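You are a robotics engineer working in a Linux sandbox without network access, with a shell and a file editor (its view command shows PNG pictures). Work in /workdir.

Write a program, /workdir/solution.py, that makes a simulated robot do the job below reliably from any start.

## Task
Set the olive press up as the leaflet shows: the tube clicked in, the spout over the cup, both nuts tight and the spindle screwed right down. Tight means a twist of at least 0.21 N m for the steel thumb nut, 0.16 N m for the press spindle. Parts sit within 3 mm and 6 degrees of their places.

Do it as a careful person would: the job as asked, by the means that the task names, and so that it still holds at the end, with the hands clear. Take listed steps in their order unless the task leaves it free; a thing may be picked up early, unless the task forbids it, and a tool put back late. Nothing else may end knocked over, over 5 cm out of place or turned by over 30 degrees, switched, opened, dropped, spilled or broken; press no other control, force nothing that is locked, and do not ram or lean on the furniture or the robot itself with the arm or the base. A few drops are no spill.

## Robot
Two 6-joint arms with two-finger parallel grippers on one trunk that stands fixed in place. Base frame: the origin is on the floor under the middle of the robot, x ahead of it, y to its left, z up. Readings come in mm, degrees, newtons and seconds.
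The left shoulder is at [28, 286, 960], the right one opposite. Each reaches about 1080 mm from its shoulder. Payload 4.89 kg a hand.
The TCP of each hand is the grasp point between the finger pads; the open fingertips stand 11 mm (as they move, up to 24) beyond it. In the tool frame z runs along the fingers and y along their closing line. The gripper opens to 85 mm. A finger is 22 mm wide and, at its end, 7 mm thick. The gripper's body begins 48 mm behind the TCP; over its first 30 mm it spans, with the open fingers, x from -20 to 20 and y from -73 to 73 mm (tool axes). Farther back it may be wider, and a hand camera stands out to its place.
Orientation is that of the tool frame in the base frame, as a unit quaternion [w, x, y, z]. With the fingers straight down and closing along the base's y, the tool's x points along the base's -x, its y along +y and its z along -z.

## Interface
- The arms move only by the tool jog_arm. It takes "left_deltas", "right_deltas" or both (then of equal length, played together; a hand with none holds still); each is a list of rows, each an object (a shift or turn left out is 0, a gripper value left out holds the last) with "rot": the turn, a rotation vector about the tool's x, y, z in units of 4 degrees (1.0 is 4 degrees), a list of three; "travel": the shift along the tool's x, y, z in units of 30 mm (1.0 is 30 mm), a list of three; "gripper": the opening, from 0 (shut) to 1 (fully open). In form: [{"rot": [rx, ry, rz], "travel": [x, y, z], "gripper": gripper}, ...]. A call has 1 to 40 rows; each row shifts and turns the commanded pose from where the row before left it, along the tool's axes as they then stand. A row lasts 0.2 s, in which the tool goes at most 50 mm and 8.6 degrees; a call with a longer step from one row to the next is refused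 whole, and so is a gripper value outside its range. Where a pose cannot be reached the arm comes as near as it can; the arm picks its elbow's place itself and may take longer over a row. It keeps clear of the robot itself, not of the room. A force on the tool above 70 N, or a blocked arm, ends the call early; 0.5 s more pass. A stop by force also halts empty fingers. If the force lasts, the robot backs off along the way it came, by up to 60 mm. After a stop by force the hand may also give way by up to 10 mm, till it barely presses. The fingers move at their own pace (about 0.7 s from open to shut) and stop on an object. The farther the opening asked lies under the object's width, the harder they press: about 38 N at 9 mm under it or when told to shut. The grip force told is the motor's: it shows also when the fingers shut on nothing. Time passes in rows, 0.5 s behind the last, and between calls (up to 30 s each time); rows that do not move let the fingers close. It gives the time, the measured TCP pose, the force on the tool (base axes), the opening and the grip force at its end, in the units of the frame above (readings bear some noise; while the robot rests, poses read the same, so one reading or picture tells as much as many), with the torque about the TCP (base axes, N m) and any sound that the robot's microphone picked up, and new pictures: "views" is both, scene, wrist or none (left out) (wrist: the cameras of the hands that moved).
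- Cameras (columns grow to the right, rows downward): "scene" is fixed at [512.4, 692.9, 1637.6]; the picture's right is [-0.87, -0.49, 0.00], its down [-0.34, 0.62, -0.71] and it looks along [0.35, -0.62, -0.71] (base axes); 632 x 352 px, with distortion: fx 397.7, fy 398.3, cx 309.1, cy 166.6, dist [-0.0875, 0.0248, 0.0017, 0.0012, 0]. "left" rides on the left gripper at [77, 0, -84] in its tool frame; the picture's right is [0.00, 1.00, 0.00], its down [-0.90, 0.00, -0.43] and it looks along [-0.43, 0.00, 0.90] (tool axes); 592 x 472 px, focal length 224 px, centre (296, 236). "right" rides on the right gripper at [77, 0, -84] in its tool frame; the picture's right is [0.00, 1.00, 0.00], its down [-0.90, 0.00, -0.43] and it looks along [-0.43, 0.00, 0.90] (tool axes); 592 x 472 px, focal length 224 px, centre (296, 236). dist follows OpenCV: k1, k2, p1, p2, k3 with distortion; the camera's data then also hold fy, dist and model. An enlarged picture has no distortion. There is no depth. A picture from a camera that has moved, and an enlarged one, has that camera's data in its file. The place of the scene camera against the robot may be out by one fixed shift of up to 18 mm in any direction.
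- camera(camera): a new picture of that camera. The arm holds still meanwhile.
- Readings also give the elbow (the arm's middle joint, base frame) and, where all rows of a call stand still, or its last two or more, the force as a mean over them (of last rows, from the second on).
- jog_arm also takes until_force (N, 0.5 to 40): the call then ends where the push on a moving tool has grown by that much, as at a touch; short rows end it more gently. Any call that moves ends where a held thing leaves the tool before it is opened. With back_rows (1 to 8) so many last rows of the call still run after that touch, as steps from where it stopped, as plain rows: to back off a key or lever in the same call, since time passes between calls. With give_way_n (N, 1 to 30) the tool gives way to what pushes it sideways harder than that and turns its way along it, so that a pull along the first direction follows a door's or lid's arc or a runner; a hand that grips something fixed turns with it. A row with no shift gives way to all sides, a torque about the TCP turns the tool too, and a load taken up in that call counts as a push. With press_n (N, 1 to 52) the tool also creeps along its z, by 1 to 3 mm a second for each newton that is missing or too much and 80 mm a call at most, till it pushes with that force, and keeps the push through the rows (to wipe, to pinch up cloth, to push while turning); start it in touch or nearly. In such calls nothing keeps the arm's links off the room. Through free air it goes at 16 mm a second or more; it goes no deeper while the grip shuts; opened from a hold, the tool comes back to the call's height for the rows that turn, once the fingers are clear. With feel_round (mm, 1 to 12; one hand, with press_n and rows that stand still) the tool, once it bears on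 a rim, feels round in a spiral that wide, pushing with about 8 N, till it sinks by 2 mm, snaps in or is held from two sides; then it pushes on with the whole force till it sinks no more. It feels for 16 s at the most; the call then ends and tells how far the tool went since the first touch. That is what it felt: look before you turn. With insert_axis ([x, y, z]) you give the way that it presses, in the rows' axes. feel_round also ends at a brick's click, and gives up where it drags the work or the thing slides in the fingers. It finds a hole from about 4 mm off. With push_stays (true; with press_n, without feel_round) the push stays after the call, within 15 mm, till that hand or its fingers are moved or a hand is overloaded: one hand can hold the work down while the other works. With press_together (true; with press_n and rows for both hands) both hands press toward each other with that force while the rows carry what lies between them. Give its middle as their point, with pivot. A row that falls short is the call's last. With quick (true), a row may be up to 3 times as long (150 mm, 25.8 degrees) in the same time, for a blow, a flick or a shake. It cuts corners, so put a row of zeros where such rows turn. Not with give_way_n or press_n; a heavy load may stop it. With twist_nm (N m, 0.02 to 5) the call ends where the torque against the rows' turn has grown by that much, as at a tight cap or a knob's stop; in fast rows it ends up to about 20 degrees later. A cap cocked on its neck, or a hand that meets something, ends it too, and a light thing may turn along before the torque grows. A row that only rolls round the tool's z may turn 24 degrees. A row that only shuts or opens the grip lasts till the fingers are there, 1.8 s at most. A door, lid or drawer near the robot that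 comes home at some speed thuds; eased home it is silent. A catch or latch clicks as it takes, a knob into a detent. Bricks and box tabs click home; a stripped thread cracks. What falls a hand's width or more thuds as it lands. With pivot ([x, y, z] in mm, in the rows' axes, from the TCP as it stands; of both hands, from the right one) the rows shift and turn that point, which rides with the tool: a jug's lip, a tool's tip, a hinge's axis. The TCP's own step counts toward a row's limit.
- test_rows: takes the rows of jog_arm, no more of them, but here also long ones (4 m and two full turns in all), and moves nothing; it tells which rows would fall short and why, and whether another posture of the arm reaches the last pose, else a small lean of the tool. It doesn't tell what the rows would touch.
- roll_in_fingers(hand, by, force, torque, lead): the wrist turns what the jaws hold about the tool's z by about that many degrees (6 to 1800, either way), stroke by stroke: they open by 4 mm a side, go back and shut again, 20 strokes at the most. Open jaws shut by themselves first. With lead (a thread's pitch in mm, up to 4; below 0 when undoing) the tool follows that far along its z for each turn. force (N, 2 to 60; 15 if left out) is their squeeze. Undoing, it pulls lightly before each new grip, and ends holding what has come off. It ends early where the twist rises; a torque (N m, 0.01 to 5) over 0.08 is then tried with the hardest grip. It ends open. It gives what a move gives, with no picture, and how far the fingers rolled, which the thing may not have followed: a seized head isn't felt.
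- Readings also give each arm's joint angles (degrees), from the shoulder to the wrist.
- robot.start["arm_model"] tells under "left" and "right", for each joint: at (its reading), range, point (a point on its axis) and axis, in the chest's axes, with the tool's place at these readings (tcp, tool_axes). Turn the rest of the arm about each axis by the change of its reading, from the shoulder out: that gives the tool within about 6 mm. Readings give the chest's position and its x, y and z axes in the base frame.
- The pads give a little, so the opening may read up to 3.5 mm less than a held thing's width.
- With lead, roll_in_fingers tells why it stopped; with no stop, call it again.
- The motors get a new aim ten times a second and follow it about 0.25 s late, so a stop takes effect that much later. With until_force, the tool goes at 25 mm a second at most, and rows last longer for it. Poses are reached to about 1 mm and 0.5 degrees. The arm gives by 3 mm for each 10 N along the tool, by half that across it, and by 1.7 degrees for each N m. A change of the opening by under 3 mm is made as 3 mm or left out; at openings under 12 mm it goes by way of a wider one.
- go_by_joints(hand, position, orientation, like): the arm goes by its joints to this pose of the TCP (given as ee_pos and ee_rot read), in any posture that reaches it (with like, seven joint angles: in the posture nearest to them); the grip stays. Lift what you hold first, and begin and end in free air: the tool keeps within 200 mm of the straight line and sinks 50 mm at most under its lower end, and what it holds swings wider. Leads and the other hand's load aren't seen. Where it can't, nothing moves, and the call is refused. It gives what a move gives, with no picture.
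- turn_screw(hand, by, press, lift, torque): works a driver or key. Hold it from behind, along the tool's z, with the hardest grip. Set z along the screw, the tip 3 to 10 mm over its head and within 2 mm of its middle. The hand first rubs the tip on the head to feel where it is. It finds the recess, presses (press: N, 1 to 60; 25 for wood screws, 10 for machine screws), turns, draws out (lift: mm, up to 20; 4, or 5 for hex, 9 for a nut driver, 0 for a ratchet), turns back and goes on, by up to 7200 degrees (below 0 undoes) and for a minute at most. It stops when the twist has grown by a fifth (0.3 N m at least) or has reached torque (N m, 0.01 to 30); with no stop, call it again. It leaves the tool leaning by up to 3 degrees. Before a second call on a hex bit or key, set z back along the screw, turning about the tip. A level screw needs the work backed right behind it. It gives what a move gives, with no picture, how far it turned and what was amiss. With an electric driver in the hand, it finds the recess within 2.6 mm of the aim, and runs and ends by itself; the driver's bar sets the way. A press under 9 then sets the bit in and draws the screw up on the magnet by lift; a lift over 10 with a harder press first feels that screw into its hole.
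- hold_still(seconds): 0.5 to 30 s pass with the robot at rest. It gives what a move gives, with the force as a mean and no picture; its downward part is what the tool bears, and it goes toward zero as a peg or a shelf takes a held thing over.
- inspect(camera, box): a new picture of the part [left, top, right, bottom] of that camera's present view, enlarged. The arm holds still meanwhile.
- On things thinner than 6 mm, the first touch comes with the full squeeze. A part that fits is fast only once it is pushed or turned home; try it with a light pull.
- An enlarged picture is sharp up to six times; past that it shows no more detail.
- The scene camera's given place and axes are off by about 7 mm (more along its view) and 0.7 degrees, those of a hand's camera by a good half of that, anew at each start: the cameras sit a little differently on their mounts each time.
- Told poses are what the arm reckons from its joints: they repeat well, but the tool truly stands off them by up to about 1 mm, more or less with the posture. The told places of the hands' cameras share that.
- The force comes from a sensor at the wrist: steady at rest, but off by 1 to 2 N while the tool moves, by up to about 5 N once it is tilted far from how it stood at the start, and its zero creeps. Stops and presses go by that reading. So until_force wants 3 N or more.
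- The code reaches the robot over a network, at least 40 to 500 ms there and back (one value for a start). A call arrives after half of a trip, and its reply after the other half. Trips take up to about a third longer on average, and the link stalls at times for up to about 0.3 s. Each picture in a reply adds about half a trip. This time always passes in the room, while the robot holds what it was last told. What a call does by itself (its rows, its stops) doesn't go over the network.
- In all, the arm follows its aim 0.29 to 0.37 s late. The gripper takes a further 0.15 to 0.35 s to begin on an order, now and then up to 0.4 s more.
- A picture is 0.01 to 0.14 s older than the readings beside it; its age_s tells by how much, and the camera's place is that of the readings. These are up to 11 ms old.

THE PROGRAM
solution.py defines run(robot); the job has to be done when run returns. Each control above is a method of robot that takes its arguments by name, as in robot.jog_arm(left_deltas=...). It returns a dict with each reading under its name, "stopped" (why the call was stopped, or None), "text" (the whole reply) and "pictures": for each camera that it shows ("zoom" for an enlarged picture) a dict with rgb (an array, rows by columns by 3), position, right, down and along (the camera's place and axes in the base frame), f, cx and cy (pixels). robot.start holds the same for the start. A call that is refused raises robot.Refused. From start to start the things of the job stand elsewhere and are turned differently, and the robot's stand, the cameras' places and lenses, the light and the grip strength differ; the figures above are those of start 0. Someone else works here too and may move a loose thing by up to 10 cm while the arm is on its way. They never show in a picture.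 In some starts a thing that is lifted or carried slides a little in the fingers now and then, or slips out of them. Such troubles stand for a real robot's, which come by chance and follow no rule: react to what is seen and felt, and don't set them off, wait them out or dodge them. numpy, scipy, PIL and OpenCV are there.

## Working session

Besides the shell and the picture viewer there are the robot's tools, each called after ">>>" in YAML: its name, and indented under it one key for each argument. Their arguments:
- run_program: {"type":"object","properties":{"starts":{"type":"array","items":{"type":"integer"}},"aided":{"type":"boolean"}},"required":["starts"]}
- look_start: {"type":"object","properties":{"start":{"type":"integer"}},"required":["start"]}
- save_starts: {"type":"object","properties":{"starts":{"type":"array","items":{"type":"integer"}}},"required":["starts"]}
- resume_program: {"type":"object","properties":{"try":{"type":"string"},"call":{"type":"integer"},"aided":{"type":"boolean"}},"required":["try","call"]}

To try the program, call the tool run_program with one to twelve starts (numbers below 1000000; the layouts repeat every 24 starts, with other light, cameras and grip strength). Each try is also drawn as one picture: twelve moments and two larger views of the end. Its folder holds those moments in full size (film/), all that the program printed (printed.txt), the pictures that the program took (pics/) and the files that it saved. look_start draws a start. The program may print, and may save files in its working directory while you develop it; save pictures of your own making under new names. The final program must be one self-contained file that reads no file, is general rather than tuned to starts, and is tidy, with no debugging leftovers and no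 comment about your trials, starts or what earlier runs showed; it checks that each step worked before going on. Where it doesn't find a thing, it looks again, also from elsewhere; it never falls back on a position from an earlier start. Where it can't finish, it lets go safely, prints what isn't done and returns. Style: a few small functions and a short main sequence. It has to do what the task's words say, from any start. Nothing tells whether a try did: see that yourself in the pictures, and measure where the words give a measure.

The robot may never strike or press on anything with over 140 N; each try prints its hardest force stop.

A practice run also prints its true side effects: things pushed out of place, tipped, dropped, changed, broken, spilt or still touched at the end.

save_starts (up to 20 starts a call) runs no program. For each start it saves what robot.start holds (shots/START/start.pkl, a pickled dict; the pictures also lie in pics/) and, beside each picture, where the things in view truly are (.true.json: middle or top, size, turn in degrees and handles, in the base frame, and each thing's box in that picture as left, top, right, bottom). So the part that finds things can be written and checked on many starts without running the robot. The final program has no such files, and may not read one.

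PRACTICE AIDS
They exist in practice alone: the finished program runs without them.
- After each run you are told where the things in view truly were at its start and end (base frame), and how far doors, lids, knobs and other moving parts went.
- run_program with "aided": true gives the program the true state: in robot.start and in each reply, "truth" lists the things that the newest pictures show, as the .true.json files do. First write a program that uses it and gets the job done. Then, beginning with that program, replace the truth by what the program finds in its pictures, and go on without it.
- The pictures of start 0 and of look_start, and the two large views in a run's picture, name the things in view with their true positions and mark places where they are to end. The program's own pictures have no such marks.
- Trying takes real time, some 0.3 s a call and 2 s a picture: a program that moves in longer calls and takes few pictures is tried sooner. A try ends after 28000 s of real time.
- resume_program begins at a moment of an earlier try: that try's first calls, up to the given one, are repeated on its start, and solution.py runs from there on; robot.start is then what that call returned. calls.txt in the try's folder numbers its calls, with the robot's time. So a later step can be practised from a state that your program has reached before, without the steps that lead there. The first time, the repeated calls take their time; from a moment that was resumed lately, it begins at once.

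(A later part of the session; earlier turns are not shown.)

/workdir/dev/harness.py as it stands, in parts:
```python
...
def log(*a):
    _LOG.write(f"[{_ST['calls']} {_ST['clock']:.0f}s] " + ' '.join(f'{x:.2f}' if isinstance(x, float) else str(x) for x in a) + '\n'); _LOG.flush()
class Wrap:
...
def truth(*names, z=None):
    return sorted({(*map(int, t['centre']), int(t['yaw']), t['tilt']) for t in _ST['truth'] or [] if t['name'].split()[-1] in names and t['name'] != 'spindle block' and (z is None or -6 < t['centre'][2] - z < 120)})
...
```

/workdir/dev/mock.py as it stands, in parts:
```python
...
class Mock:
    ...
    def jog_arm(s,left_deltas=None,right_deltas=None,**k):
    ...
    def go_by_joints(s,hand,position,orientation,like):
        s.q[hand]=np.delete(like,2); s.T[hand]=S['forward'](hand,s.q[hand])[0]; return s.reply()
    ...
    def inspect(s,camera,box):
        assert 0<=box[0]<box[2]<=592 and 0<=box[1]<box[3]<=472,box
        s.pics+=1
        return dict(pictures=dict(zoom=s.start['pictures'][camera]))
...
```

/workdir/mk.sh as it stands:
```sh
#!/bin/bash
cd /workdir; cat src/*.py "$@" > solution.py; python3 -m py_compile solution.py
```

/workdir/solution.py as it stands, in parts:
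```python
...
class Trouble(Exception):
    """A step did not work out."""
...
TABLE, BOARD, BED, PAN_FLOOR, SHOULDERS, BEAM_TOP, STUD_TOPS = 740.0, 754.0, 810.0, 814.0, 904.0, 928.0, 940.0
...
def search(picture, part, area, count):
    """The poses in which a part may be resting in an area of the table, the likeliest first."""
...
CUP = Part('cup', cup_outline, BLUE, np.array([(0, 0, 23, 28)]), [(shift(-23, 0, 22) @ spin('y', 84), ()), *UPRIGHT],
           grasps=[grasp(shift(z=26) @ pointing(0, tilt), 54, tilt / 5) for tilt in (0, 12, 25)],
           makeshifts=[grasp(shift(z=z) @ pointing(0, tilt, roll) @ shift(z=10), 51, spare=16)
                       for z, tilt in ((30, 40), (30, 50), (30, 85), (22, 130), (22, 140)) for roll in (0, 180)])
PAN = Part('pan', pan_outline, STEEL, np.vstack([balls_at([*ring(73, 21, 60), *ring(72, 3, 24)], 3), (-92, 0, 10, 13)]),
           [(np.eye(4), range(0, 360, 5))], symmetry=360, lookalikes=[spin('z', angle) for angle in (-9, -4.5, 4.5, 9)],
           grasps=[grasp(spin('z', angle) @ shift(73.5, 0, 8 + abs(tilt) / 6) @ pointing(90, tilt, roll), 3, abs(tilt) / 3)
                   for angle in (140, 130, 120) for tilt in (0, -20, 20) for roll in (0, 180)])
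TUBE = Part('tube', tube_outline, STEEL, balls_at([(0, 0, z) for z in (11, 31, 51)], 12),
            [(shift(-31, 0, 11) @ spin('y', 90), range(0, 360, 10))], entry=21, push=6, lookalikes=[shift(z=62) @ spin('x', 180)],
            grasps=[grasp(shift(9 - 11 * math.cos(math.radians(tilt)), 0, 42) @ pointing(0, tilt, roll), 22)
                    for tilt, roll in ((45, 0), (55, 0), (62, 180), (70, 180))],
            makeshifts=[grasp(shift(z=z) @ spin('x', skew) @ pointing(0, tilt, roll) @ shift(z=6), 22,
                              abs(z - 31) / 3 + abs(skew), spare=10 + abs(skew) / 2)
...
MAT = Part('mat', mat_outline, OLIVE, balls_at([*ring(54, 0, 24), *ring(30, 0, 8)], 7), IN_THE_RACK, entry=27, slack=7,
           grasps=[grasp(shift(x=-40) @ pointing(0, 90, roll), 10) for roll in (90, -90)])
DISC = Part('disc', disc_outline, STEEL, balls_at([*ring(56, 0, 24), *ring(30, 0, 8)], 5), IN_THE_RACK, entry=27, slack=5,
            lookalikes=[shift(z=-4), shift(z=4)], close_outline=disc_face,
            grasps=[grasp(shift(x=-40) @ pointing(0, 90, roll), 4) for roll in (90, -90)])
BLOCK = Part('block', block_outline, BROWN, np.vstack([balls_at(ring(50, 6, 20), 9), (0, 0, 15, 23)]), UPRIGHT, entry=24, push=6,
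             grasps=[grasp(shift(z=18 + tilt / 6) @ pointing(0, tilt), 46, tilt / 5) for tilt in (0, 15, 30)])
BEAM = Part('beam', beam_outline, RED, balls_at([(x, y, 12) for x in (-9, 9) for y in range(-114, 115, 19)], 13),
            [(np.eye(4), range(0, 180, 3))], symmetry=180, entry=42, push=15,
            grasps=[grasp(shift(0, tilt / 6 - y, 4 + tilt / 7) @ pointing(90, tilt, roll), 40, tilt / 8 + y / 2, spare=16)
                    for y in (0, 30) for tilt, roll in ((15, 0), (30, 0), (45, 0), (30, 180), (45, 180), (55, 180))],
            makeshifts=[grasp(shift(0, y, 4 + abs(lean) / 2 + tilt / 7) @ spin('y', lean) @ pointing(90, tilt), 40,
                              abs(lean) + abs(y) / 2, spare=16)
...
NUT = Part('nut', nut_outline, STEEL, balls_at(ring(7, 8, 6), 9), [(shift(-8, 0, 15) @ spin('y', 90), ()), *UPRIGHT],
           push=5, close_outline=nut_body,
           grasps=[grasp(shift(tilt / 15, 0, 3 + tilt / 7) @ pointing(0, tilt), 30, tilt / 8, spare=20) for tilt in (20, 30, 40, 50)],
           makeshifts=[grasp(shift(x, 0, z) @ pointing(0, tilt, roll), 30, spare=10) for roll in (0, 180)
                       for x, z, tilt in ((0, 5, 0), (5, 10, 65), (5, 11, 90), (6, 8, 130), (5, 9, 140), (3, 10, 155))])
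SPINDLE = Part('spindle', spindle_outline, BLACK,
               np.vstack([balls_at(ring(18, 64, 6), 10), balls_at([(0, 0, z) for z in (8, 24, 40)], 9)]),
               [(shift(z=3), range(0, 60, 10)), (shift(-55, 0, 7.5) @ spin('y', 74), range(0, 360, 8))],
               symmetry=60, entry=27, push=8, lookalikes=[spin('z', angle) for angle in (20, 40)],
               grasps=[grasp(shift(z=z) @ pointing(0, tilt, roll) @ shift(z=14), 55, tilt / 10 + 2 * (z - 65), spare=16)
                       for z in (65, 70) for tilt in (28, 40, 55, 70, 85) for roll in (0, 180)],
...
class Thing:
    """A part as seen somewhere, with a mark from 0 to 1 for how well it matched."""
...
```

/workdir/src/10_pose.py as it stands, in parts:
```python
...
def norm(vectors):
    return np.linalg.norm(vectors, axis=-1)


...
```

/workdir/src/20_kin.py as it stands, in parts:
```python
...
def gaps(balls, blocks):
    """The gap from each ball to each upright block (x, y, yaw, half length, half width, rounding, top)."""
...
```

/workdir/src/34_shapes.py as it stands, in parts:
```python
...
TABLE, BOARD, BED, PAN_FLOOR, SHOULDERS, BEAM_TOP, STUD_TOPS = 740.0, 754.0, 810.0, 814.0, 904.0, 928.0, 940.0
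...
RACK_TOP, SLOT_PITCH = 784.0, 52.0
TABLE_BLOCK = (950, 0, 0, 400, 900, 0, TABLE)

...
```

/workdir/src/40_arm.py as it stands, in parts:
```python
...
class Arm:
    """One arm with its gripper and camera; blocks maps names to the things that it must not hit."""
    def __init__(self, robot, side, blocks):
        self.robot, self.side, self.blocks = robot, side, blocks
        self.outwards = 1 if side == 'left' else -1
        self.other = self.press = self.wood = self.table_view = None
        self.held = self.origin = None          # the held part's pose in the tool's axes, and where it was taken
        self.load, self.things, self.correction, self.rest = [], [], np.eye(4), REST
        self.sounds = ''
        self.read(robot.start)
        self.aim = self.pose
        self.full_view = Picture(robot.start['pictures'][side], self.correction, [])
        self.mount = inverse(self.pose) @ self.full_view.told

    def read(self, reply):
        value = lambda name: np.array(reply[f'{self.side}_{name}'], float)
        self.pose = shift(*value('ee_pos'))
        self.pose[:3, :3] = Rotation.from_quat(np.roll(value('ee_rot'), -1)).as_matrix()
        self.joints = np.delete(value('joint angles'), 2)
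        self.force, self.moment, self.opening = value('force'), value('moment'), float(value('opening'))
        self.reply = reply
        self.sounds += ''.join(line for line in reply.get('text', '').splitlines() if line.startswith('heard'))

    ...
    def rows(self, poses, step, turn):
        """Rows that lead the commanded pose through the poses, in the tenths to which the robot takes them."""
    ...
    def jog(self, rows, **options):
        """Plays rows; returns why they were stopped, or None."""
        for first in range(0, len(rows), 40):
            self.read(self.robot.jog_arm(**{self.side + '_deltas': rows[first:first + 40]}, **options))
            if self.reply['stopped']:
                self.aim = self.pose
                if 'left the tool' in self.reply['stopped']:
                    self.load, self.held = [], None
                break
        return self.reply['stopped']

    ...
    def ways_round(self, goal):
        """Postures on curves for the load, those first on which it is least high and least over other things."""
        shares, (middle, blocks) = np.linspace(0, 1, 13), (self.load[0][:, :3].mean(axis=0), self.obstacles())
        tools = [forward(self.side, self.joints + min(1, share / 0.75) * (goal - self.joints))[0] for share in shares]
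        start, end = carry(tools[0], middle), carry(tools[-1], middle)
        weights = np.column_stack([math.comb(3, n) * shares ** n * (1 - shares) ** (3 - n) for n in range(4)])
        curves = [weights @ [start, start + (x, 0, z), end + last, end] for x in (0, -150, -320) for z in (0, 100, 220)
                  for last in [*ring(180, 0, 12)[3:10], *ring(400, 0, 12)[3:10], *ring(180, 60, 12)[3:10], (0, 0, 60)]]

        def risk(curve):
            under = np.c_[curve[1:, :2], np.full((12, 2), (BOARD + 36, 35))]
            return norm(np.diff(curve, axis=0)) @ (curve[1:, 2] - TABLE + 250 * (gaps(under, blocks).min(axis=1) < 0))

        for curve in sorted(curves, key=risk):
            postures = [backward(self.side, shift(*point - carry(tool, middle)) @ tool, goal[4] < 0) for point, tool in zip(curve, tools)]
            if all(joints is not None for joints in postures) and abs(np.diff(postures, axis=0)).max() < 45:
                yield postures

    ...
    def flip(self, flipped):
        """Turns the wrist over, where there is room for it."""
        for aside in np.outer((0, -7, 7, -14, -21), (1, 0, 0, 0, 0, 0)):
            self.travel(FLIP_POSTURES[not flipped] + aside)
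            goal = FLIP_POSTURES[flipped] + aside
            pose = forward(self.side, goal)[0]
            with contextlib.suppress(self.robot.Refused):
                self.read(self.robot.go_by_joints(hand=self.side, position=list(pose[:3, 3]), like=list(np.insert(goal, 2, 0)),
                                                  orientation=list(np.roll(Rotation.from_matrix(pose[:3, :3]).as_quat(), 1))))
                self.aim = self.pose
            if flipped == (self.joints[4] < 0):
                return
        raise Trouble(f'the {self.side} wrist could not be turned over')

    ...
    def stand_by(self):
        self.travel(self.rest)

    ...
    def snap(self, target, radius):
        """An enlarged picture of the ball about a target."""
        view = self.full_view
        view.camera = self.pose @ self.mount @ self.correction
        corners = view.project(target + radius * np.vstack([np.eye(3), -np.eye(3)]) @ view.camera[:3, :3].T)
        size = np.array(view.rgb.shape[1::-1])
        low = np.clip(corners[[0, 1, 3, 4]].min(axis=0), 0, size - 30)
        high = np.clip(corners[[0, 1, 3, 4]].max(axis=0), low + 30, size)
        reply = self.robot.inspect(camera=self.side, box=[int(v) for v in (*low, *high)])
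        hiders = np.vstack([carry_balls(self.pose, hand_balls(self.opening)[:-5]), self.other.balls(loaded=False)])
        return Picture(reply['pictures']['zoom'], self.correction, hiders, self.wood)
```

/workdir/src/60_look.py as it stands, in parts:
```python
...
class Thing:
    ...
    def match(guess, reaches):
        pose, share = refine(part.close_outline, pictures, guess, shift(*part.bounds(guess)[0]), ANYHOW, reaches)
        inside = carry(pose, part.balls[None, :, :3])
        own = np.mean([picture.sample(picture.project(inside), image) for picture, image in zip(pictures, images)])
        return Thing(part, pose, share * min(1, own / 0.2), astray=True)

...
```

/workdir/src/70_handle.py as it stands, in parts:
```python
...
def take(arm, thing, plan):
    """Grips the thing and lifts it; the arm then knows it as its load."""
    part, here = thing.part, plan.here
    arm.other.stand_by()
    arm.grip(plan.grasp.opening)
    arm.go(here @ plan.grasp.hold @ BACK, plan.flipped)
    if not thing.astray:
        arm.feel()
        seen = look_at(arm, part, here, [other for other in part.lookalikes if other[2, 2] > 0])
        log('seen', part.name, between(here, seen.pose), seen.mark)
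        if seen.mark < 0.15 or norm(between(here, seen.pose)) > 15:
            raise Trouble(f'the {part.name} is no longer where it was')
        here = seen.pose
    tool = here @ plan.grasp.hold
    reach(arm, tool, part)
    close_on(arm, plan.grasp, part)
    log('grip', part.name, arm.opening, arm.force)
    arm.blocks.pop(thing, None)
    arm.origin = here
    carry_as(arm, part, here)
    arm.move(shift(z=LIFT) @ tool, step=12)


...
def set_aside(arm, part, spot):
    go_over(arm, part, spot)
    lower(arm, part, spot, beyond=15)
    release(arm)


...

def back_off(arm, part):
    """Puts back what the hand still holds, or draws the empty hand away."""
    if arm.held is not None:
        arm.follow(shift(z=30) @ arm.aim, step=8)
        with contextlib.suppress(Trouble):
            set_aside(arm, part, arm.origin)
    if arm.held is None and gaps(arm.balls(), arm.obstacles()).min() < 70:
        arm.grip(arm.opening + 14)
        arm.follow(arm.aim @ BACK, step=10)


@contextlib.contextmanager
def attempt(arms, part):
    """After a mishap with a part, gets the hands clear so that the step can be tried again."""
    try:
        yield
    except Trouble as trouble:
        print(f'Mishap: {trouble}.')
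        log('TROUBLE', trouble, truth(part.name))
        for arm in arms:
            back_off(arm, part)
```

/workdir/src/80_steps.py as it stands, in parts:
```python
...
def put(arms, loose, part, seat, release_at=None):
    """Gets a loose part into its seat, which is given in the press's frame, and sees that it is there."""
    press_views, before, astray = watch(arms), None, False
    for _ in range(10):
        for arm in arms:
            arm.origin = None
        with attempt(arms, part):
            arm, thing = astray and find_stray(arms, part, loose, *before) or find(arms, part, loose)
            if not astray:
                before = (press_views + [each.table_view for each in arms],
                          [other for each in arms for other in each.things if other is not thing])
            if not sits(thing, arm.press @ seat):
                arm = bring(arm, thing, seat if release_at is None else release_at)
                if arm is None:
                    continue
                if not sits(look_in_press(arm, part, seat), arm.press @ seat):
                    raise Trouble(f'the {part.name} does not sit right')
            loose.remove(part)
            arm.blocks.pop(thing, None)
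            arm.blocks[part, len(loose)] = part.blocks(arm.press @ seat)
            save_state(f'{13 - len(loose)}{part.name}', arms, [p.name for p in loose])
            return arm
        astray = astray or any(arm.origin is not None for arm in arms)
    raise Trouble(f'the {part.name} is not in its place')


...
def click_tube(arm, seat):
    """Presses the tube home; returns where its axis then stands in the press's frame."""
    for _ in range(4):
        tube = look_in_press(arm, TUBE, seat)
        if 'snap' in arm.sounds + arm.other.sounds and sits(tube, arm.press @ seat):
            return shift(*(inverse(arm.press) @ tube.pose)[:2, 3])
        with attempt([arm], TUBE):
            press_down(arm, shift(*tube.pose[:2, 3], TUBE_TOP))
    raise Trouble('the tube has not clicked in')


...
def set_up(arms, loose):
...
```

View /tmp/m.png

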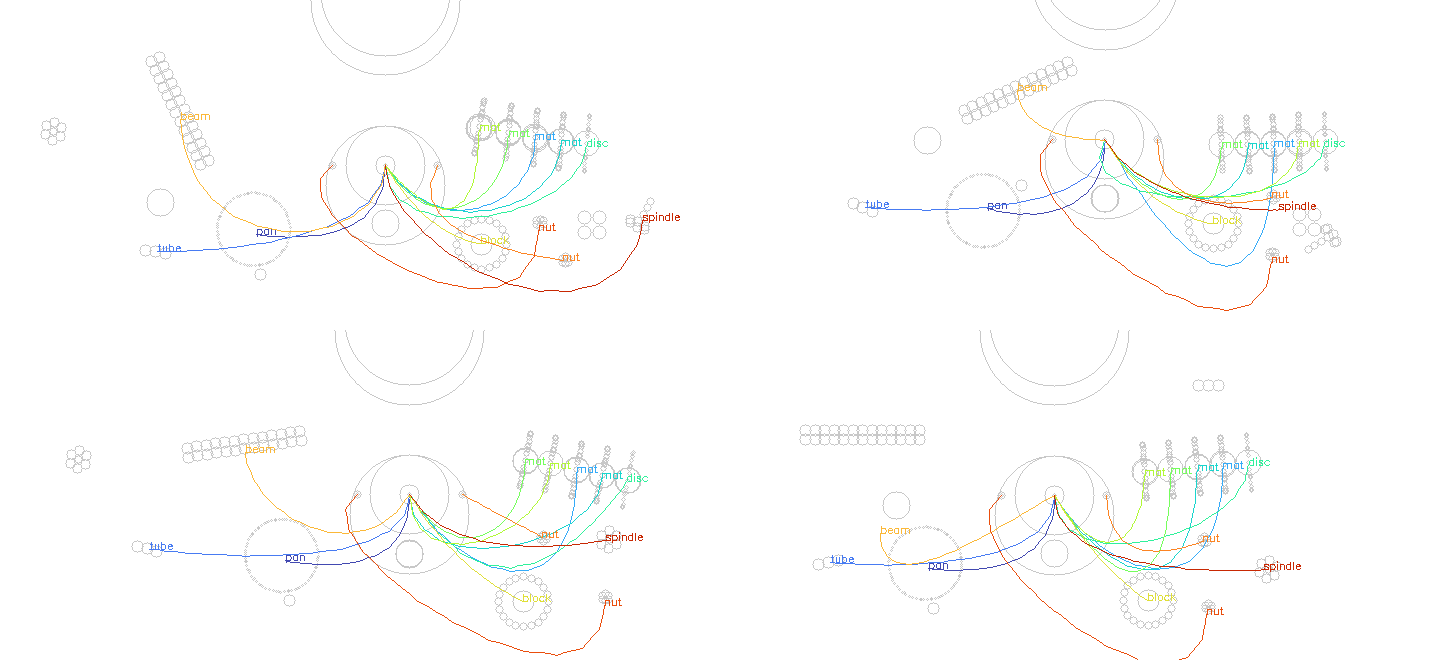

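```bash
cd /workdir && python3 - <<'EOF'
import re
p='src/40_arm.py'; s=open(p).read()
s=s.replace('''"""Postures on curves for the load, those first on which it is least high and least over other things."""''','''"""Postures on curves for the load, those first on which it is least high and most over bare table."""''')
s=s.replace('''            under = np.c_[curve[1:, :2], np.full((12, 2), (BOARD + 36, 35))]
            return norm(np.diff(curve, axis=0)) @ (curve[1:, 2] - TABLE + 250 * (gaps(under, blocks).min(axis=1) < 0))
''','''            under = np.c_[curve[1:, :2], np.full((12, 2), (BOARD + 36, 35))]
            hazard = 250 * (gaps(under, blocks).min(axis=1) < 0) + 5 * np.maximum(TABLE_EDGE + 100 - curve[1:, 0], 0)
            return norm(np.diff(curve, axis=0)) @ (curve[1:, 2] - TABLE + hazard)
''')
open(p,'w').write(s)
p='src/34_shapes.py'; s=open(p).read()
s=s.replace('''TABLE_BLOCK = (950, 0, 0, 400, 900, 0, TABLE)''','''TABLE_EDGE = 570.0
TABLE_BLOCK = (950, 0, 0, 400, 900, 0, TABLE)''')
open(p,'w').write(s)
p='src/80_steps.py'; s=open(p).read()
s=s.replace("    for _ in range(10):\n        for arm in arms:\n            arm.origin = None","    for _ in range(7):\n        for arm in arms:\n            arm.origin = None")
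open(p,'w').write(s)
EOF
python3 dev/g7.py 031_start1 031_start2 031_start8 031_start13 2>&1 | grep -E "nut|spindle|none|noplan"
```

```text
start1 nut r rows 21 len 424 zmax 1016 mean 907 0.1s | rows 25 len 415 zmax 976 mean 893 0.1s goal 976
start1 nut r rows 31 len 627 zmax 999 mean 963 0.2s | rows 36 len 642 zmax 975 mean 895 0.1s goal 975
start1 spindle r rows 38 len 747 zmax 1120 mean 974 0.3s | rows 43 len 661 zmax 990 mean 888 0.1s goal 990
start2 nut r rows 18 len 349 zmax 1015 mean 921 0.1s | rows 22 len 330 zmax 975 mean 896 0.1s goal 975
start2 nut r rows 34 len 657 zmax 1015 mean 954 0.2s | rows 30 len 502 zmax 975 mean 903 0.1s goal 975
start2 spindle r rows 34 len 698 zmax 1120 mean 974 0.2s | rows 31 len 513 zmax 990 mean 917 0.1s goal 990
start8 nut r rows 19 len 372 zmax 1016 mean 912 0.1s | rows 22 len 359 zmax 976 mean 896 0.1s goal 976
start8 nut r rows 34 len 687 zmax 1015 mean 953 0.2s | rows 33 len 578 zmax 975 mean 886 0.1s goal 975
start8 spindle r rows 39 len 751 zmax 1190 mean 1001 0.3s | rows 31 len 440 zmax 990 mean 908 0.1s goal 990
start13 nut r rows 19 len 381 zmax 1015 mean 911 0.1s | rows 22 len 364 zmax 976 mean 896 0.1s goal 976
start13 nut r rows 40 len 798 zmax 1056 mean 925 0.1s | rows 38 len 705 zmax 976 mean 889 0.1s goal 976
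start13 spindle r rows 33 len 687 zmax 1070 mean 946 0.1s | rows 37 len 670 zmax 990 mean 897 0.1s goal 990
```

View /tmp/m.png

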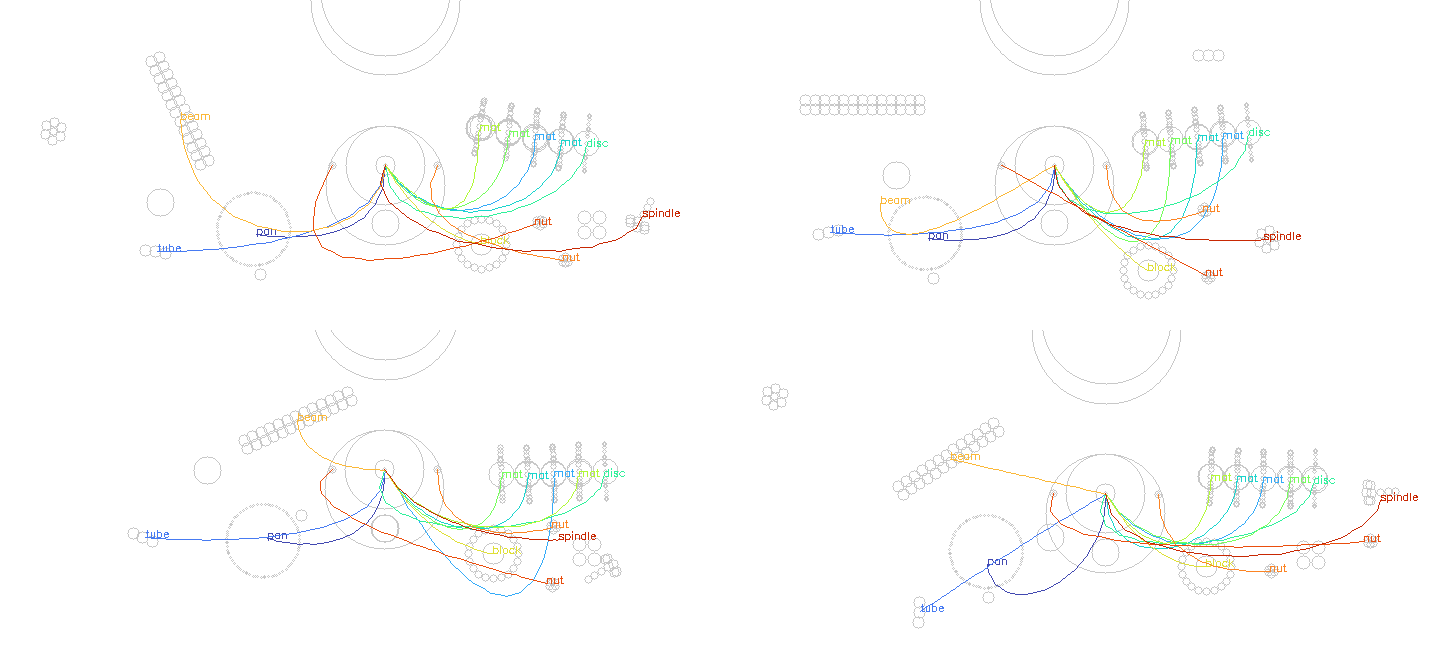

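```bash
cd /workdir && cat > src/90_main.py <<'EOF'
def run(robot):
    blocks = {'table': [TABLE_BLOCK], 'unseen': [(*TABLE_BLOCK[:6], STUD_TOPS + 5)], 'rack': []}
    arms = right, left = Arm(robot, 'right', blocks), Arm(robot, 'left', blocks)
    right.other, left.other = left, right
    loose = [CUP, PAN, TUBE, MAT, MAT, DISC, MAT, MAT, BLOCK, BEAM, NUT, NUT, SPINDLE]
    try:
        set_up(arms, loose)
        print('The press is set up.')
    except Trouble as trouble:
        print(f'Not done: {trouble}. Still to be fitted: {", ".join(part.name for part in loose) or "nothing"}.')
        for arm in arms:
            with contextlib.suppress(Trouble):
                back_off(arm)
                arm.stand_by()
EOF
python3 - <<'EOF'
p='/workdir/src/40_arm.py'; s=open(p).read()
s=s.replace('''        self.held = self.origin = None          # the held part's pose in the tool's axes, and where it was taken
''','''        self.held = None                        # the held part's pose in the tool's axes
        self.taken = None                       # the thing that was last gripped, as it then lay
''')
s=s.replace('''    def read(self, reply):
''','''    def call(self, control, **arguments):
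        try:
            return getattr(self.robot, control)(**arguments)
        except self.robot.Refused as refusal:
            self.aim = self.pose
            raise Trouble(f'the robot refused a call ({refusal})') from refusal

    def read(self, reply):
''')
s=s.replace('''self.read(self.robot.jog_arm(**{self.side + '_deltas': rows[first:first + 40]}, **options))''','''self.read(self.call('jog_arm', **{self.side + '_deltas': rows[first:first + 40]}, **options))''')
s=s.replace('''            with contextlib.suppress(self.robot.Refused):
                self.read(self.robot.go_by_joints(hand=self.side, position=list(pose[:3, 3]), like=list(np.insert(goal, 2, 0)),
                                                  orientation=list(np.roll(Rotation.from_matrix(pose[:3, :3]).as_quat(), 1))))
''','''            with contextlib.suppress(Trouble):
                self.read(self.call('go_by_joints', hand=self.side, position=list(pose[:3, 3]), like=list(np.insert(goal, 2, 0)),
                                    orientation=list(np.roll(Rotation.from_matrix(pose[:3, :3]).as_quat(), 1))))
''')
s=s.replace('''self.robot.inspect(camera=self.side,''','''self.call('inspect', camera=self.side,''')
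open(p,'w').write(s)
p='/workdir/src/70_handle.py'; s=open(p).read()
s=s.replace("    arm.origin = here\n","    arm.taken = Thing(part, here, 1)\n")
s=s.replace('''def back_off(arm, part):''','''def back_off(arm):''')
s=s.replace('''set_aside(arm, part, arm.origin)''','''set_aside(arm, arm.taken.part, arm.taken.pose)''')
s=s.replace('''            back_off(arm, part)''','''            back_off(arm)''')
s=s.replace('''def attempt(arms, part):
    """After a mishap with a part, gets''','''def attempt(arms):
    """After a mishap, gets''')
s=s.replace("log('TROUBLE', trouble, truth(part.name))","log('TROUBLE', trouble, truth(*str(trouble).split()))")
open(p,'w').write(s)
p='/workdir/src/80_steps.py'; s=open(p).read()
s=s.replace("arm.origin = None","arm.taken = None").replace("any(arm.origin is not None for arm in arms)","any(arm.taken for arm in arms)")
s=s.replace("attempt(arms, part)","attempt(arms)").replace("attempt([arm], TUBE)","attempt([arm])")
open(p,'w').write(s)
EOF
grep -n "origin" src/*.py
cat > dev/full.py <<'EOF'
_run = run
_print = print
def print(*a):
    _print(*a); log('PRINT', *a)
def run(robot):
    import traceback
    try: _run(Wrap(robot)); log('END')
    except Exception: log('FAILED', traceback.format_exc()[-900:]); _print(traceback.format_exc()[-900:])
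EOF
cat > final.py <<'EOF'
"""Builds the final solution.py: src without the logging lines."""
import glob, re, py_compile
lines = ''.join(open(f).read() for f in sorted(glob.glob('/workdir/src/*.py'))).split('\n')
kept = [l for l in lines if not re.match(r'\s*(if .*: )?(log|save_state)\(', l)]
open('/workdir/solution.py', 'w').write('\n'.join(kept))
py_compile.compile('/workdir/solution.py', doraise=True)
print(len(kept), 'lines;', [l for l in kept if re.search(r'(?<![.\w])(log|truth|save_state)\(', l)])
EOF
python3 final.py; python3 -m pyflakes solution.py 2>&1 | head; ./mk.sh dev/harness.py dev/full.py
```

```text
src/50_parts.py:26:    rests: list             # (pose on the table with its top over the origin, yaws to search); the best comes last
1509 lines; []
python3.13: No module named pyflakes
```

```bash
cd /workdir && ./mk.sh dev/harness.py dev/full.py && tail -12 solution.py && ls runs | tail -3 && grep -n "taken" src/*.py
```

```text
def new_cell(robot):
    blocks = {'table': [TABLE_BLOCK], 'unseen': [(*TABLE_BLOCK[:6], 945)], 'rack': []}
    L, R = Arm(robot, 'left', blocks), Arm(robot, 'right', blocks); L.other, R.other = R, L
    return L, R
_run = run
_print = print
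def print(*a):
    _print(*a); log('PRINT', *a)
def run(robot):
    import traceback
    try: _run(Wrap(robot)); log('END')
    except Exception: log('FAILED', traceback.format_exc()[-900:]); _print(traceback.format_exc()[-900:])
031_start13
031_start2
031_start8
src/40_arm.py:16:        self.taken = None                       # the thing that was last gripped, as it then lay
src/50_parts.py:33:    sure: float = 0.7       # the mark from which it is taken as found when it is examined
src/50_parts.py:34:    lookalikes: list = ()   # poses in its own frame that it is easily mistaken for
src/60_look.py:91:    taken = [mat.pose for mat in mats]
src/60_look.py:92:    return [pose for n, pose in enumerate(poses) if all(norm((pose - other)[:3, 3]) > 25 for other in taken + poses[:n])]
src/60_look.py:153:    """An image of two layers: how far a picture has taken on a tint since an earlier one, and where it is not hidden."""
src/70_handle.py:13:    here: np.ndarray        # the part's pose when it is taken
src/70_handle.py:48:    """A way to shift a thing to a free spot of the table from which it can be taken to its place, or None."""
src/70_handle.py:95:    arm.taken = Thing(part, here, 1)
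src/70_handle.py:194:            set_aside(arm, arm.taken.part, arm.taken.pose)
src/80_steps.py:34:            arm.taken = None
src/80_steps.py:51:        astray = astray or any(arm.taken for arm in arms)
```

>>> run_program:
  starts: [49,50,51,52,53,56]
  aided: true

```text
start 49: the program ran to its end; ended at 2029 s after 920 calls; force stops 0; side effects: none; picture: runs/032_start49/film.png
truly, at the start (base frame, mm): blue tasting cup middle [796.0, 456.0, 763.0], turned 71.0 degrees; spouted oil pan middle [726.0, 211.0, 752.0], turned -81.0 degrees; woven press mat middle [933.0, -246.0, 806.0], turned -5.0 degrees; woven press mat middle [928.0, -297.0, 806.0], turned -5.0 degrees; steel press disc middle [914.0, -453.0, 806.0], turned -5.0 degrees; woven press mat middle [923.0, -349.0, 806.0], turned -5.0 degrees; woven press mat middle [919.0, -401.0, 806.0], turned -5.0 degrees; wooden pressure block middle [713.0, -242.0, 758.0], turned -143.0 degrees; red cross beam middle [977.0, 360.0, 752.0], turned -155.0 degrees; centre tube middle [696.0, 414.0, 751.0], turned 80.0 degrees; steel thumb nut middle [679.0, -410.0, 748.0], turned 164.0 degrees; steel thumb nut middle [755.0, -359.0, 748.0], turned -71.0 degrees; press spindle middle [774.0, -566.0, 757.0], turned -114.0 degrees; spindle block middle [750.0, -462.0, 755.0], turned -90.0 degrees
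truly, at the end (base frame, mm): blue tasting cup middle [753.0, -51.0, 777.0], turned 60.0 degrees; spouted oil pan middle [857.0, -51.0, 822.0], turned -90.0 degrees; woven press mat middle [870.0, -52.0, 853.0], turned -35.0 degrees; woven press mat middle [870.0, -51.0, 843.0], turned 76.0 degrees; steel press disc middle [870.0, -52.0, 836.0], turned 4.0 degrees; woven press mat middle [870.0, -52.0, 819.0], turned 4.0 degrees; woven press mat middle [870.0, -52.0, 829.0], turned 5.0 degrees; wooden pressure block middle [871.0, -51.0, 876.0], turned -163.0 degrees; red cross beam middle [869.0, -50.0, 916.0], turned 90.0 degrees; centre tube middle [871.0, -51.0, 845.0], turned 145.0 degrees; steel thumb nut middle [870.0, 55.0, 936.0], turned -178.0 degrees; steel thumb nut middle [870.0, -155.0, 936.0], turned -46.0 degrees; press spindle middle [869.0, -50.0, 932.0], turned 150.0 degrees; spindle block middle [750.0, -462.0, 755.0], turned -90.0 degrees
Mishap: the cup is no longer where it was.
The press is set up.

start 50: the program ran to its end; ended at 1945 s after 810 calls; force stops 0; side effects: none; picture: runs/032_start50/film.png
truly, at the start (base frame, mm): blue tasting cup middle [851.0, 450.0, 763.0], turned -118.0 degrees; spouted oil pan middle [719.0, 306.0, 752.0], turned -80.0 degrees; woven press mat middle [916.0, -132.0, 806.0], turned 5.0 degrees; woven press mat middle [921.0, -184.0, 806.0], turned 5.0 degrees; steel press disc middle [936.0, -339.0, 806.0], turned 5.0 degrees; woven press mat middle [926.0, -236.0, 806.0], turned 5.0 degrees; woven press mat middle [931.0, -288.0, 806.0], turned 5.0 degrees; wooden pressure block middle [659.0, -138.0, 758.0], turned -17.0 degrees; red cross beam middle [990.0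, 434.0, 752.0], turned 90.0 degrees; centre tube middle [735.0, 498.0, 751.0], turned -74.0 degrees; steel thumb nut middle [646.0, -257.0, 748.0], turned 146.0 degrees; steel thumb nut middle [779.0, -250.0, 748.0], turned 120.0 degrees; press spindle middle [721.0, -377.0, 776.0], turned 80.0 degrees; spindle block middle [685.0, -370.0, 755.0], turned -108.0 degrees
truly, at the end (base frame, mm): blue tasting cup middle [754.0, 50.0, 777.0], turned -128.0 degrees; spouted oil pan middle [857.0, 49.0, 822.0], turned -90.0 degrees; woven press mat middle [917.0, -132.0, 808.0], turned 6.0 degrees; woven press mat middle [870.0, 49.0, 819.0], turned 89.0 degrees; steel press disc middle [1423.0, -212.0, 752.0], turned -110.0 degrees; woven press mat middle [927.0, -236.0, 808.0], turned 6.0 degrees; woven press mat middle [871.0, 49.0, 829.0], turned 63.0 degrees; wooden pressure block middle [659.0, -138.0, 758.0], turned -17.0 degrees; red cross beam middle [990.0, 434.0, 752.0], turned 90.0 degrees; centre tube middle [872.0, 49.0, 845.0], turned 173.0 degrees; steel thumb nut middle [646.0, -257.0, 748.0], turned 146.0 degrees; steel thumb nut middle [779.0, -250.0, 748.0], turned 120.0 degrees; press spindle middle [721.0, -377.0, 776.0], turned 80.0 degrees; spindle block middle [685.0, -370.0, 755.0], turned -108.0 degrees
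Mishap: the disc would not go into its place.
Mishap: the disc was not found.
Mishap: the disc was not found.
Mishap: the disc was not found.
Mishap: the disc was not found.
Mishap: the disc was not found.
Mishap: the disc was not found.
Not done: the disc is not in its place. Still to be fitted: disc, mat, mat, block, beam, nut, nut, spindle.

start 51: the program ran to its end; ended at 1980 s after 1016 calls; force stops 0; side effects: none; picture: runs/032_start51/film.png
truly, at the start (base frame, mm): blue tasting cup middle [832.0, 429.0, 763.0], turned 1.0 degrees; spouted oil pan middle [752.0, 218.0, 752.0], turned -77.0 degrees; woven press mat middle [896.0, -235.0, 806.0], turned 10.0 degrees; woven press mat middle [905.0, -286.0, 806.0], turned 10.0 degrees; steel press disc middle [932.0, -440.0, 806.0], turned 10.0 degrees; woven press mat middle [914.0, -338.0, 806.0], turned 10.0 degrees; woven press mat middle [923.0, -389.0, 806.0], turned 10.0 degrees; wooden pressure block middle [678.0, -253.0, 758.0], turned 53.0 degrees; red cross beam middle [977.0, 328.0, 752.0], turned -119.0 degrees; centre tube middle [709.0, 405.0, 751.0], turned -148.0 degrees; steel thumb nut middle [700.0, -392.0, 748.0], turned 0.0 degrees; steel thumb nut middle [796.0, -314.0, 748.0], turned -106.0 degrees; press spindle middle [768.0, -559.0, 757.0], turned 95.0 degrees; spindle block middle [750.0, -462.0, 755.0], turned -90.0 degrees; mat rack middle [914.0, -338.0, 761.0], turned -80.0 degrees
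truly, at the end (base frame, mm): blue tasting cup middle [754.0, -50.0, 777.0], turned -19.0 degrees; spouted oil pan middle [856.0, -50.0, 822.0], turned -90.0 degrees; woven press mat middle [869.0, -51.0, 829.0], turned 4.0 degrees; woven press mat middle [869.0, -51.0, 819.0], turned 1.0 degrees; steel press disc middle [870.0, -51.0, 836.0], turned -6.0 degrees; woven press mat middle [869.0, -51.0, 853.0], turned -5.0 degrees; woven press mat middle [869.0, -51.0, 843.0], turned 46.0 degrees; wooden pressure block middle [871.0, -50.0, 876.0], turned 73.0 degrees; red cross beam middle [869.0, -51.0, 916.0], turned 90.0 degrees; centre tube middle [871.0, -50.0, 845.0], turned 148.0 degrees; steel thumb nut middle [870.0, -155.0, 936.0], turned 34.0 degrees; steel thumb nut middle [870.0, 55.0, 936.0], turned -98.0 degrees; press spindle middle [869.0, -51.0, 932.0], turned 91.0 degrees; spindle block middle [750.0, -462.0, 755.0], turned -90.0 degrees
The press is set up.

start 52: the program ran to its end; ended at 999 s after 497 calls; force stops 0; side effects: none; picture: runs/032_start52/film.png
truly, at the start (base frame, mm): blue tasting cup middle [805.0, 431.0, 763.0], turned -49.0 degrees; spouted oil pan middle [730.0, 237.0, 752.0], turned 29.0 degrees; woven press mat middle [916.0, -229.0, 806.0], turned -7.0 degrees; woven press mat middle [910.0, -281.0, 806.0], turned -7.0 degrees; steel press disc middle [890.0, -435.0, 806.0], turned -7.0 degrees; woven press mat middle [903.0, -332.0, 806.0], turned -7.0 degrees; woven press mat middle [896.0, -384.0, 806.0], turned -7.0 degrees; wooden pressure block middle [743.0, -237.0, 758.0], turned -89.0 degrees; red cross beam middle [1051.0, 363.0, 752.0], turned -95.0 degrees; centre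 tube middle [704.0, 456.0, 751.0], turned -61.0 degrees; steel thumb nut middle [657.0, -368.0, 748.0], turned 69.0 degrees; steel thumb nut middle [640.0, -287.0, 748.0], turned 94.0 degrees; press spindle middle [789.0, -511.0, 757.0], turned -87.0 degrees
truly, at the end (base frame, mm): blue tasting cup middle [754.0, 0.0, 777.0], turned -59.0 degrees; spouted oil pan middle [856.0, 0.0, 822.0], turned -90.0 degrees; woven press mat middle [868.0, -1.0, 843.0], turned 76.0 degrees; woven press mat middle [868.0, 0.0, 853.0], turned -15.0 degrees; steel press disc middle [869.0, -1.0, 836.0], turned -14.0 degrees; woven press mat middle [869.0, 0.0, 829.0], turned 55.0 degrees; woven press mat middle [869.0, -1.0, 819.0], turned 8.0 degrees; wooden pressure block middle [871.0, 0.0, 876.0], turned -69.0 degrees; red cross beam middle [1070.0, 361.0, 752.0], turned -95.0 degrees; centre tube middle [870.0, 0.0, 845.0], turned 173.0 degrees; steel thumb nut middle [657.0, -368.0, 748.0], turned 69.0 degrees; steel thumb nut middle [640.0, -287.0, 748.0], turned 94.0 degrees; press spindle middle [789.0, -511.0, 757.0], turned -87.0 degrees; spindle block middle [750.0, -412.0, 755.0], turned -90.0 degrees
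Mishap: the fingers missed the beam.
Mishap: the fingers missed the beam.
Mishap: there is no way to take the beam.
Mishap: there is no way to take the beam.
Mishap: there is no way to take the beam.
Mishap: there is no way to take the beam.
Mishap: there is no way to take the beam.
Not done: the beam is not in its place. Still to be fitted: beam, nut, nut, spindle.

start 53: the program ran to its end; ended at 1617 s after 806 calls; force stops 0; side effects: none; picture: runs/032_start53/film.png
truly, at the start (base frame, mm): blue tasting cup middle [823.0, 451.0, 763.0], turned -91.0 degrees; spouted oil pan middle [758.0, 275.0, 752.0], turned 84.0 degrees; woven press mat middle [933.0, -233.0, 806.0], turned 0.0 degrees; woven press mat middle [933.0, -285.0, 806.0], turned 0.0 degrees; steel press disc middle [932.0, -441.0, 806.0], turned 0.0 degrees; woven press mat middle [933.0, -337.0, 806.0], turned 0.0 degrees; woven press mat middle [932.0, -389.0, 806.0], turned 0.0 degrees; wooden pressure block middle [780.0, -222.0, 758.0], turned -84.0 degrees; red cross beam middle [923.0, 354.0, 752.0], turned 85.0 degrees; centre tube middle [738.0, 464.0, 751.0], turned -15.0 degrees; steel thumb nut middle [654.0, -344.0, 748.0], turned 178.0 degrees; steel thumb nut middle [790.0, -323.0, 748.0], turned 89.0 degrees; press spindle middle [806.0, -532.0, 757.0], turned -121.0 degrees
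truly, at the end (base frame, mm): blue tasting cup middle [753.0, 0.0, 777.0], turned -101.0 degrees; spouted oil pan middle [857.0, 1.0, 822.0], turned -90.0 degrees; woven press mat middle [870.0, -1.0, 849.0], turned -19.0 degrees; woven press mat middle [872.0, 1.0, 819.0], turned -1.0 degrees; steel press disc middle [932.0, -441.0, 808.0], turned 0.0 degrees; woven press mat middle [871.0, -1.0, 829.0], turned -3.0 degrees; woven press mat middle [870.0, -1.0, 839.0], turned 5.0 degrees; wooden pressure block middle [780.0, -222.0, 758.0], turned -84.0 degrees; red cross beam middle [923.0, 354.0, 752.0], turned 85.0 degrees; centre tube middle [871.0, 0.0, 845.0], turned 148.0 degrees; steel thumb nut middle [654.0, -344.0, 748.0], turned 178.0 degrees; steel thumb nut middle [790.0, -323.0, 748.0], turned 89.0 degrees; press spindle middle [806.0, -532.0, 757.0], turned -121.0 degrees; spindle block middle [750.0, -412.0, 755.0], turned -90.0 degrees
Mishap: the mat does not sit right.
Mishap: the mat does not sit right.
Mishap: the mat would not go into its place.
Mishap: the disc was not found.
Mishap: the disc was not found.
Mishap: the disc was not found.
Mishap: the disc was not found.
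Mishap: the disc was not found.
Mishap: the disc was not found.
Mishap: the disc was not found.
Not done: the disc is not in its place. Still to be fitted: disc, mat, mat, block, beam, nut, nut, spindle.

start 56: the program ran to its end; ended at 1244 s after 531 calls; force stops 0; side effects: none; picture: runs/032_start56/film.png
truly, at the start (base frame, mm): blue tasting cup middle [926.0, 401.0, 763.0], turned -28.0 degrees; spouted oil pan middle [788.0, 182.0, 752.0], turned 33.0 degrees; woven press mat middle [910.0, -283.0, 806.0], turned 2.0 degrees; woven press mat middle [912.0, -335.0, 806.0], turned 2.0 degrees; steel press disc middle [919.0, -491.0, 806.0], turned 2.0 degrees; woven press mat middle [915.0, -387.0, 806.0], turned 2.0 degrees; woven press mat middle [917.0, -439.0, 806.0], turned 2.0 degrees; wooden pressure block middle [752.0, -267.0, 758.0], turned -171.0 degrees; red cross beam middle [1021.0, 125.0, 752.0], turned -65.0 degrees; centre tube middle [787.0, 438.0, 751.0], turned 67.0 degrees; steel thumb nut middle [691.0, -385.0, 748.0], turned 115.0 degrees; steel thumb nut middle [806.0, -387.0, 748.0], turned 74.0 degrees; press spindle middle [716.0, -482.0, 757.0], turned 33.0 degrees; spindle block middle [756.0, -455.0, 755.0], turned -88.0 degrees
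truly, at the end (base frame, mm): blue tasting cup middle [802.0, -49.0, 777.0], turned -49.0 degrees; spouted oil pan middle [905.0, -51.0, 822.0], turned -91.0 degrees; woven press mat middle [918.0, -53.0, 829.0], turned -21.0 degrees; woven press mat middle [918.0, -53.0, 819.0], turned -1.0 degrees; steel press disc middle [918.0, -53.0, 846.0], turned 4.0 degrees; woven press mat middle [918.0, -53.0, 839.0], turned -27.0 degrees; woven press mat middle [917.0, -439.0, 808.0], turned 2.0 degrees; wooden pressure block middle [752.0, -267.0, 758.0], turned -171.0 degrees; red cross beam middle [1021.0, 125.0, 752.0], turned -65.0 degrees; centre tube middle [919.0, -52.0, 845.0], turned 171.0 degrees; steel thumb nut middle [691.0, -385.0, 748.0], turned 115.0 degrees; steel thumb nut middle [806.0, -387.0, 748.0], turned 74.0 degrees; press spindle middle [716.0, -482.0, 757.0], turned 33.0 degrees; spindle block middle [756.0, -455.0, 755.0], turned -88.0 degrees; mat rack middle [915.0, -387.0, 761.0], turned -88.0 degrees
Mishap: the mat does not sit right.
Mishap: the disc does not sit right.
Mishap: there is no way to take the disc.
Mishap: there is no way to take the disc.
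Mishap: there is no way to take the disc.
Mishap: there is no way to take the disc.
Mishap: there is no way to take the disc.
Mishap: there is no way to take the disc.
Not done: the disc is not in its place. Still to be fitted: disc, mat, mat, block, beam, nut, nut, spindle.
```

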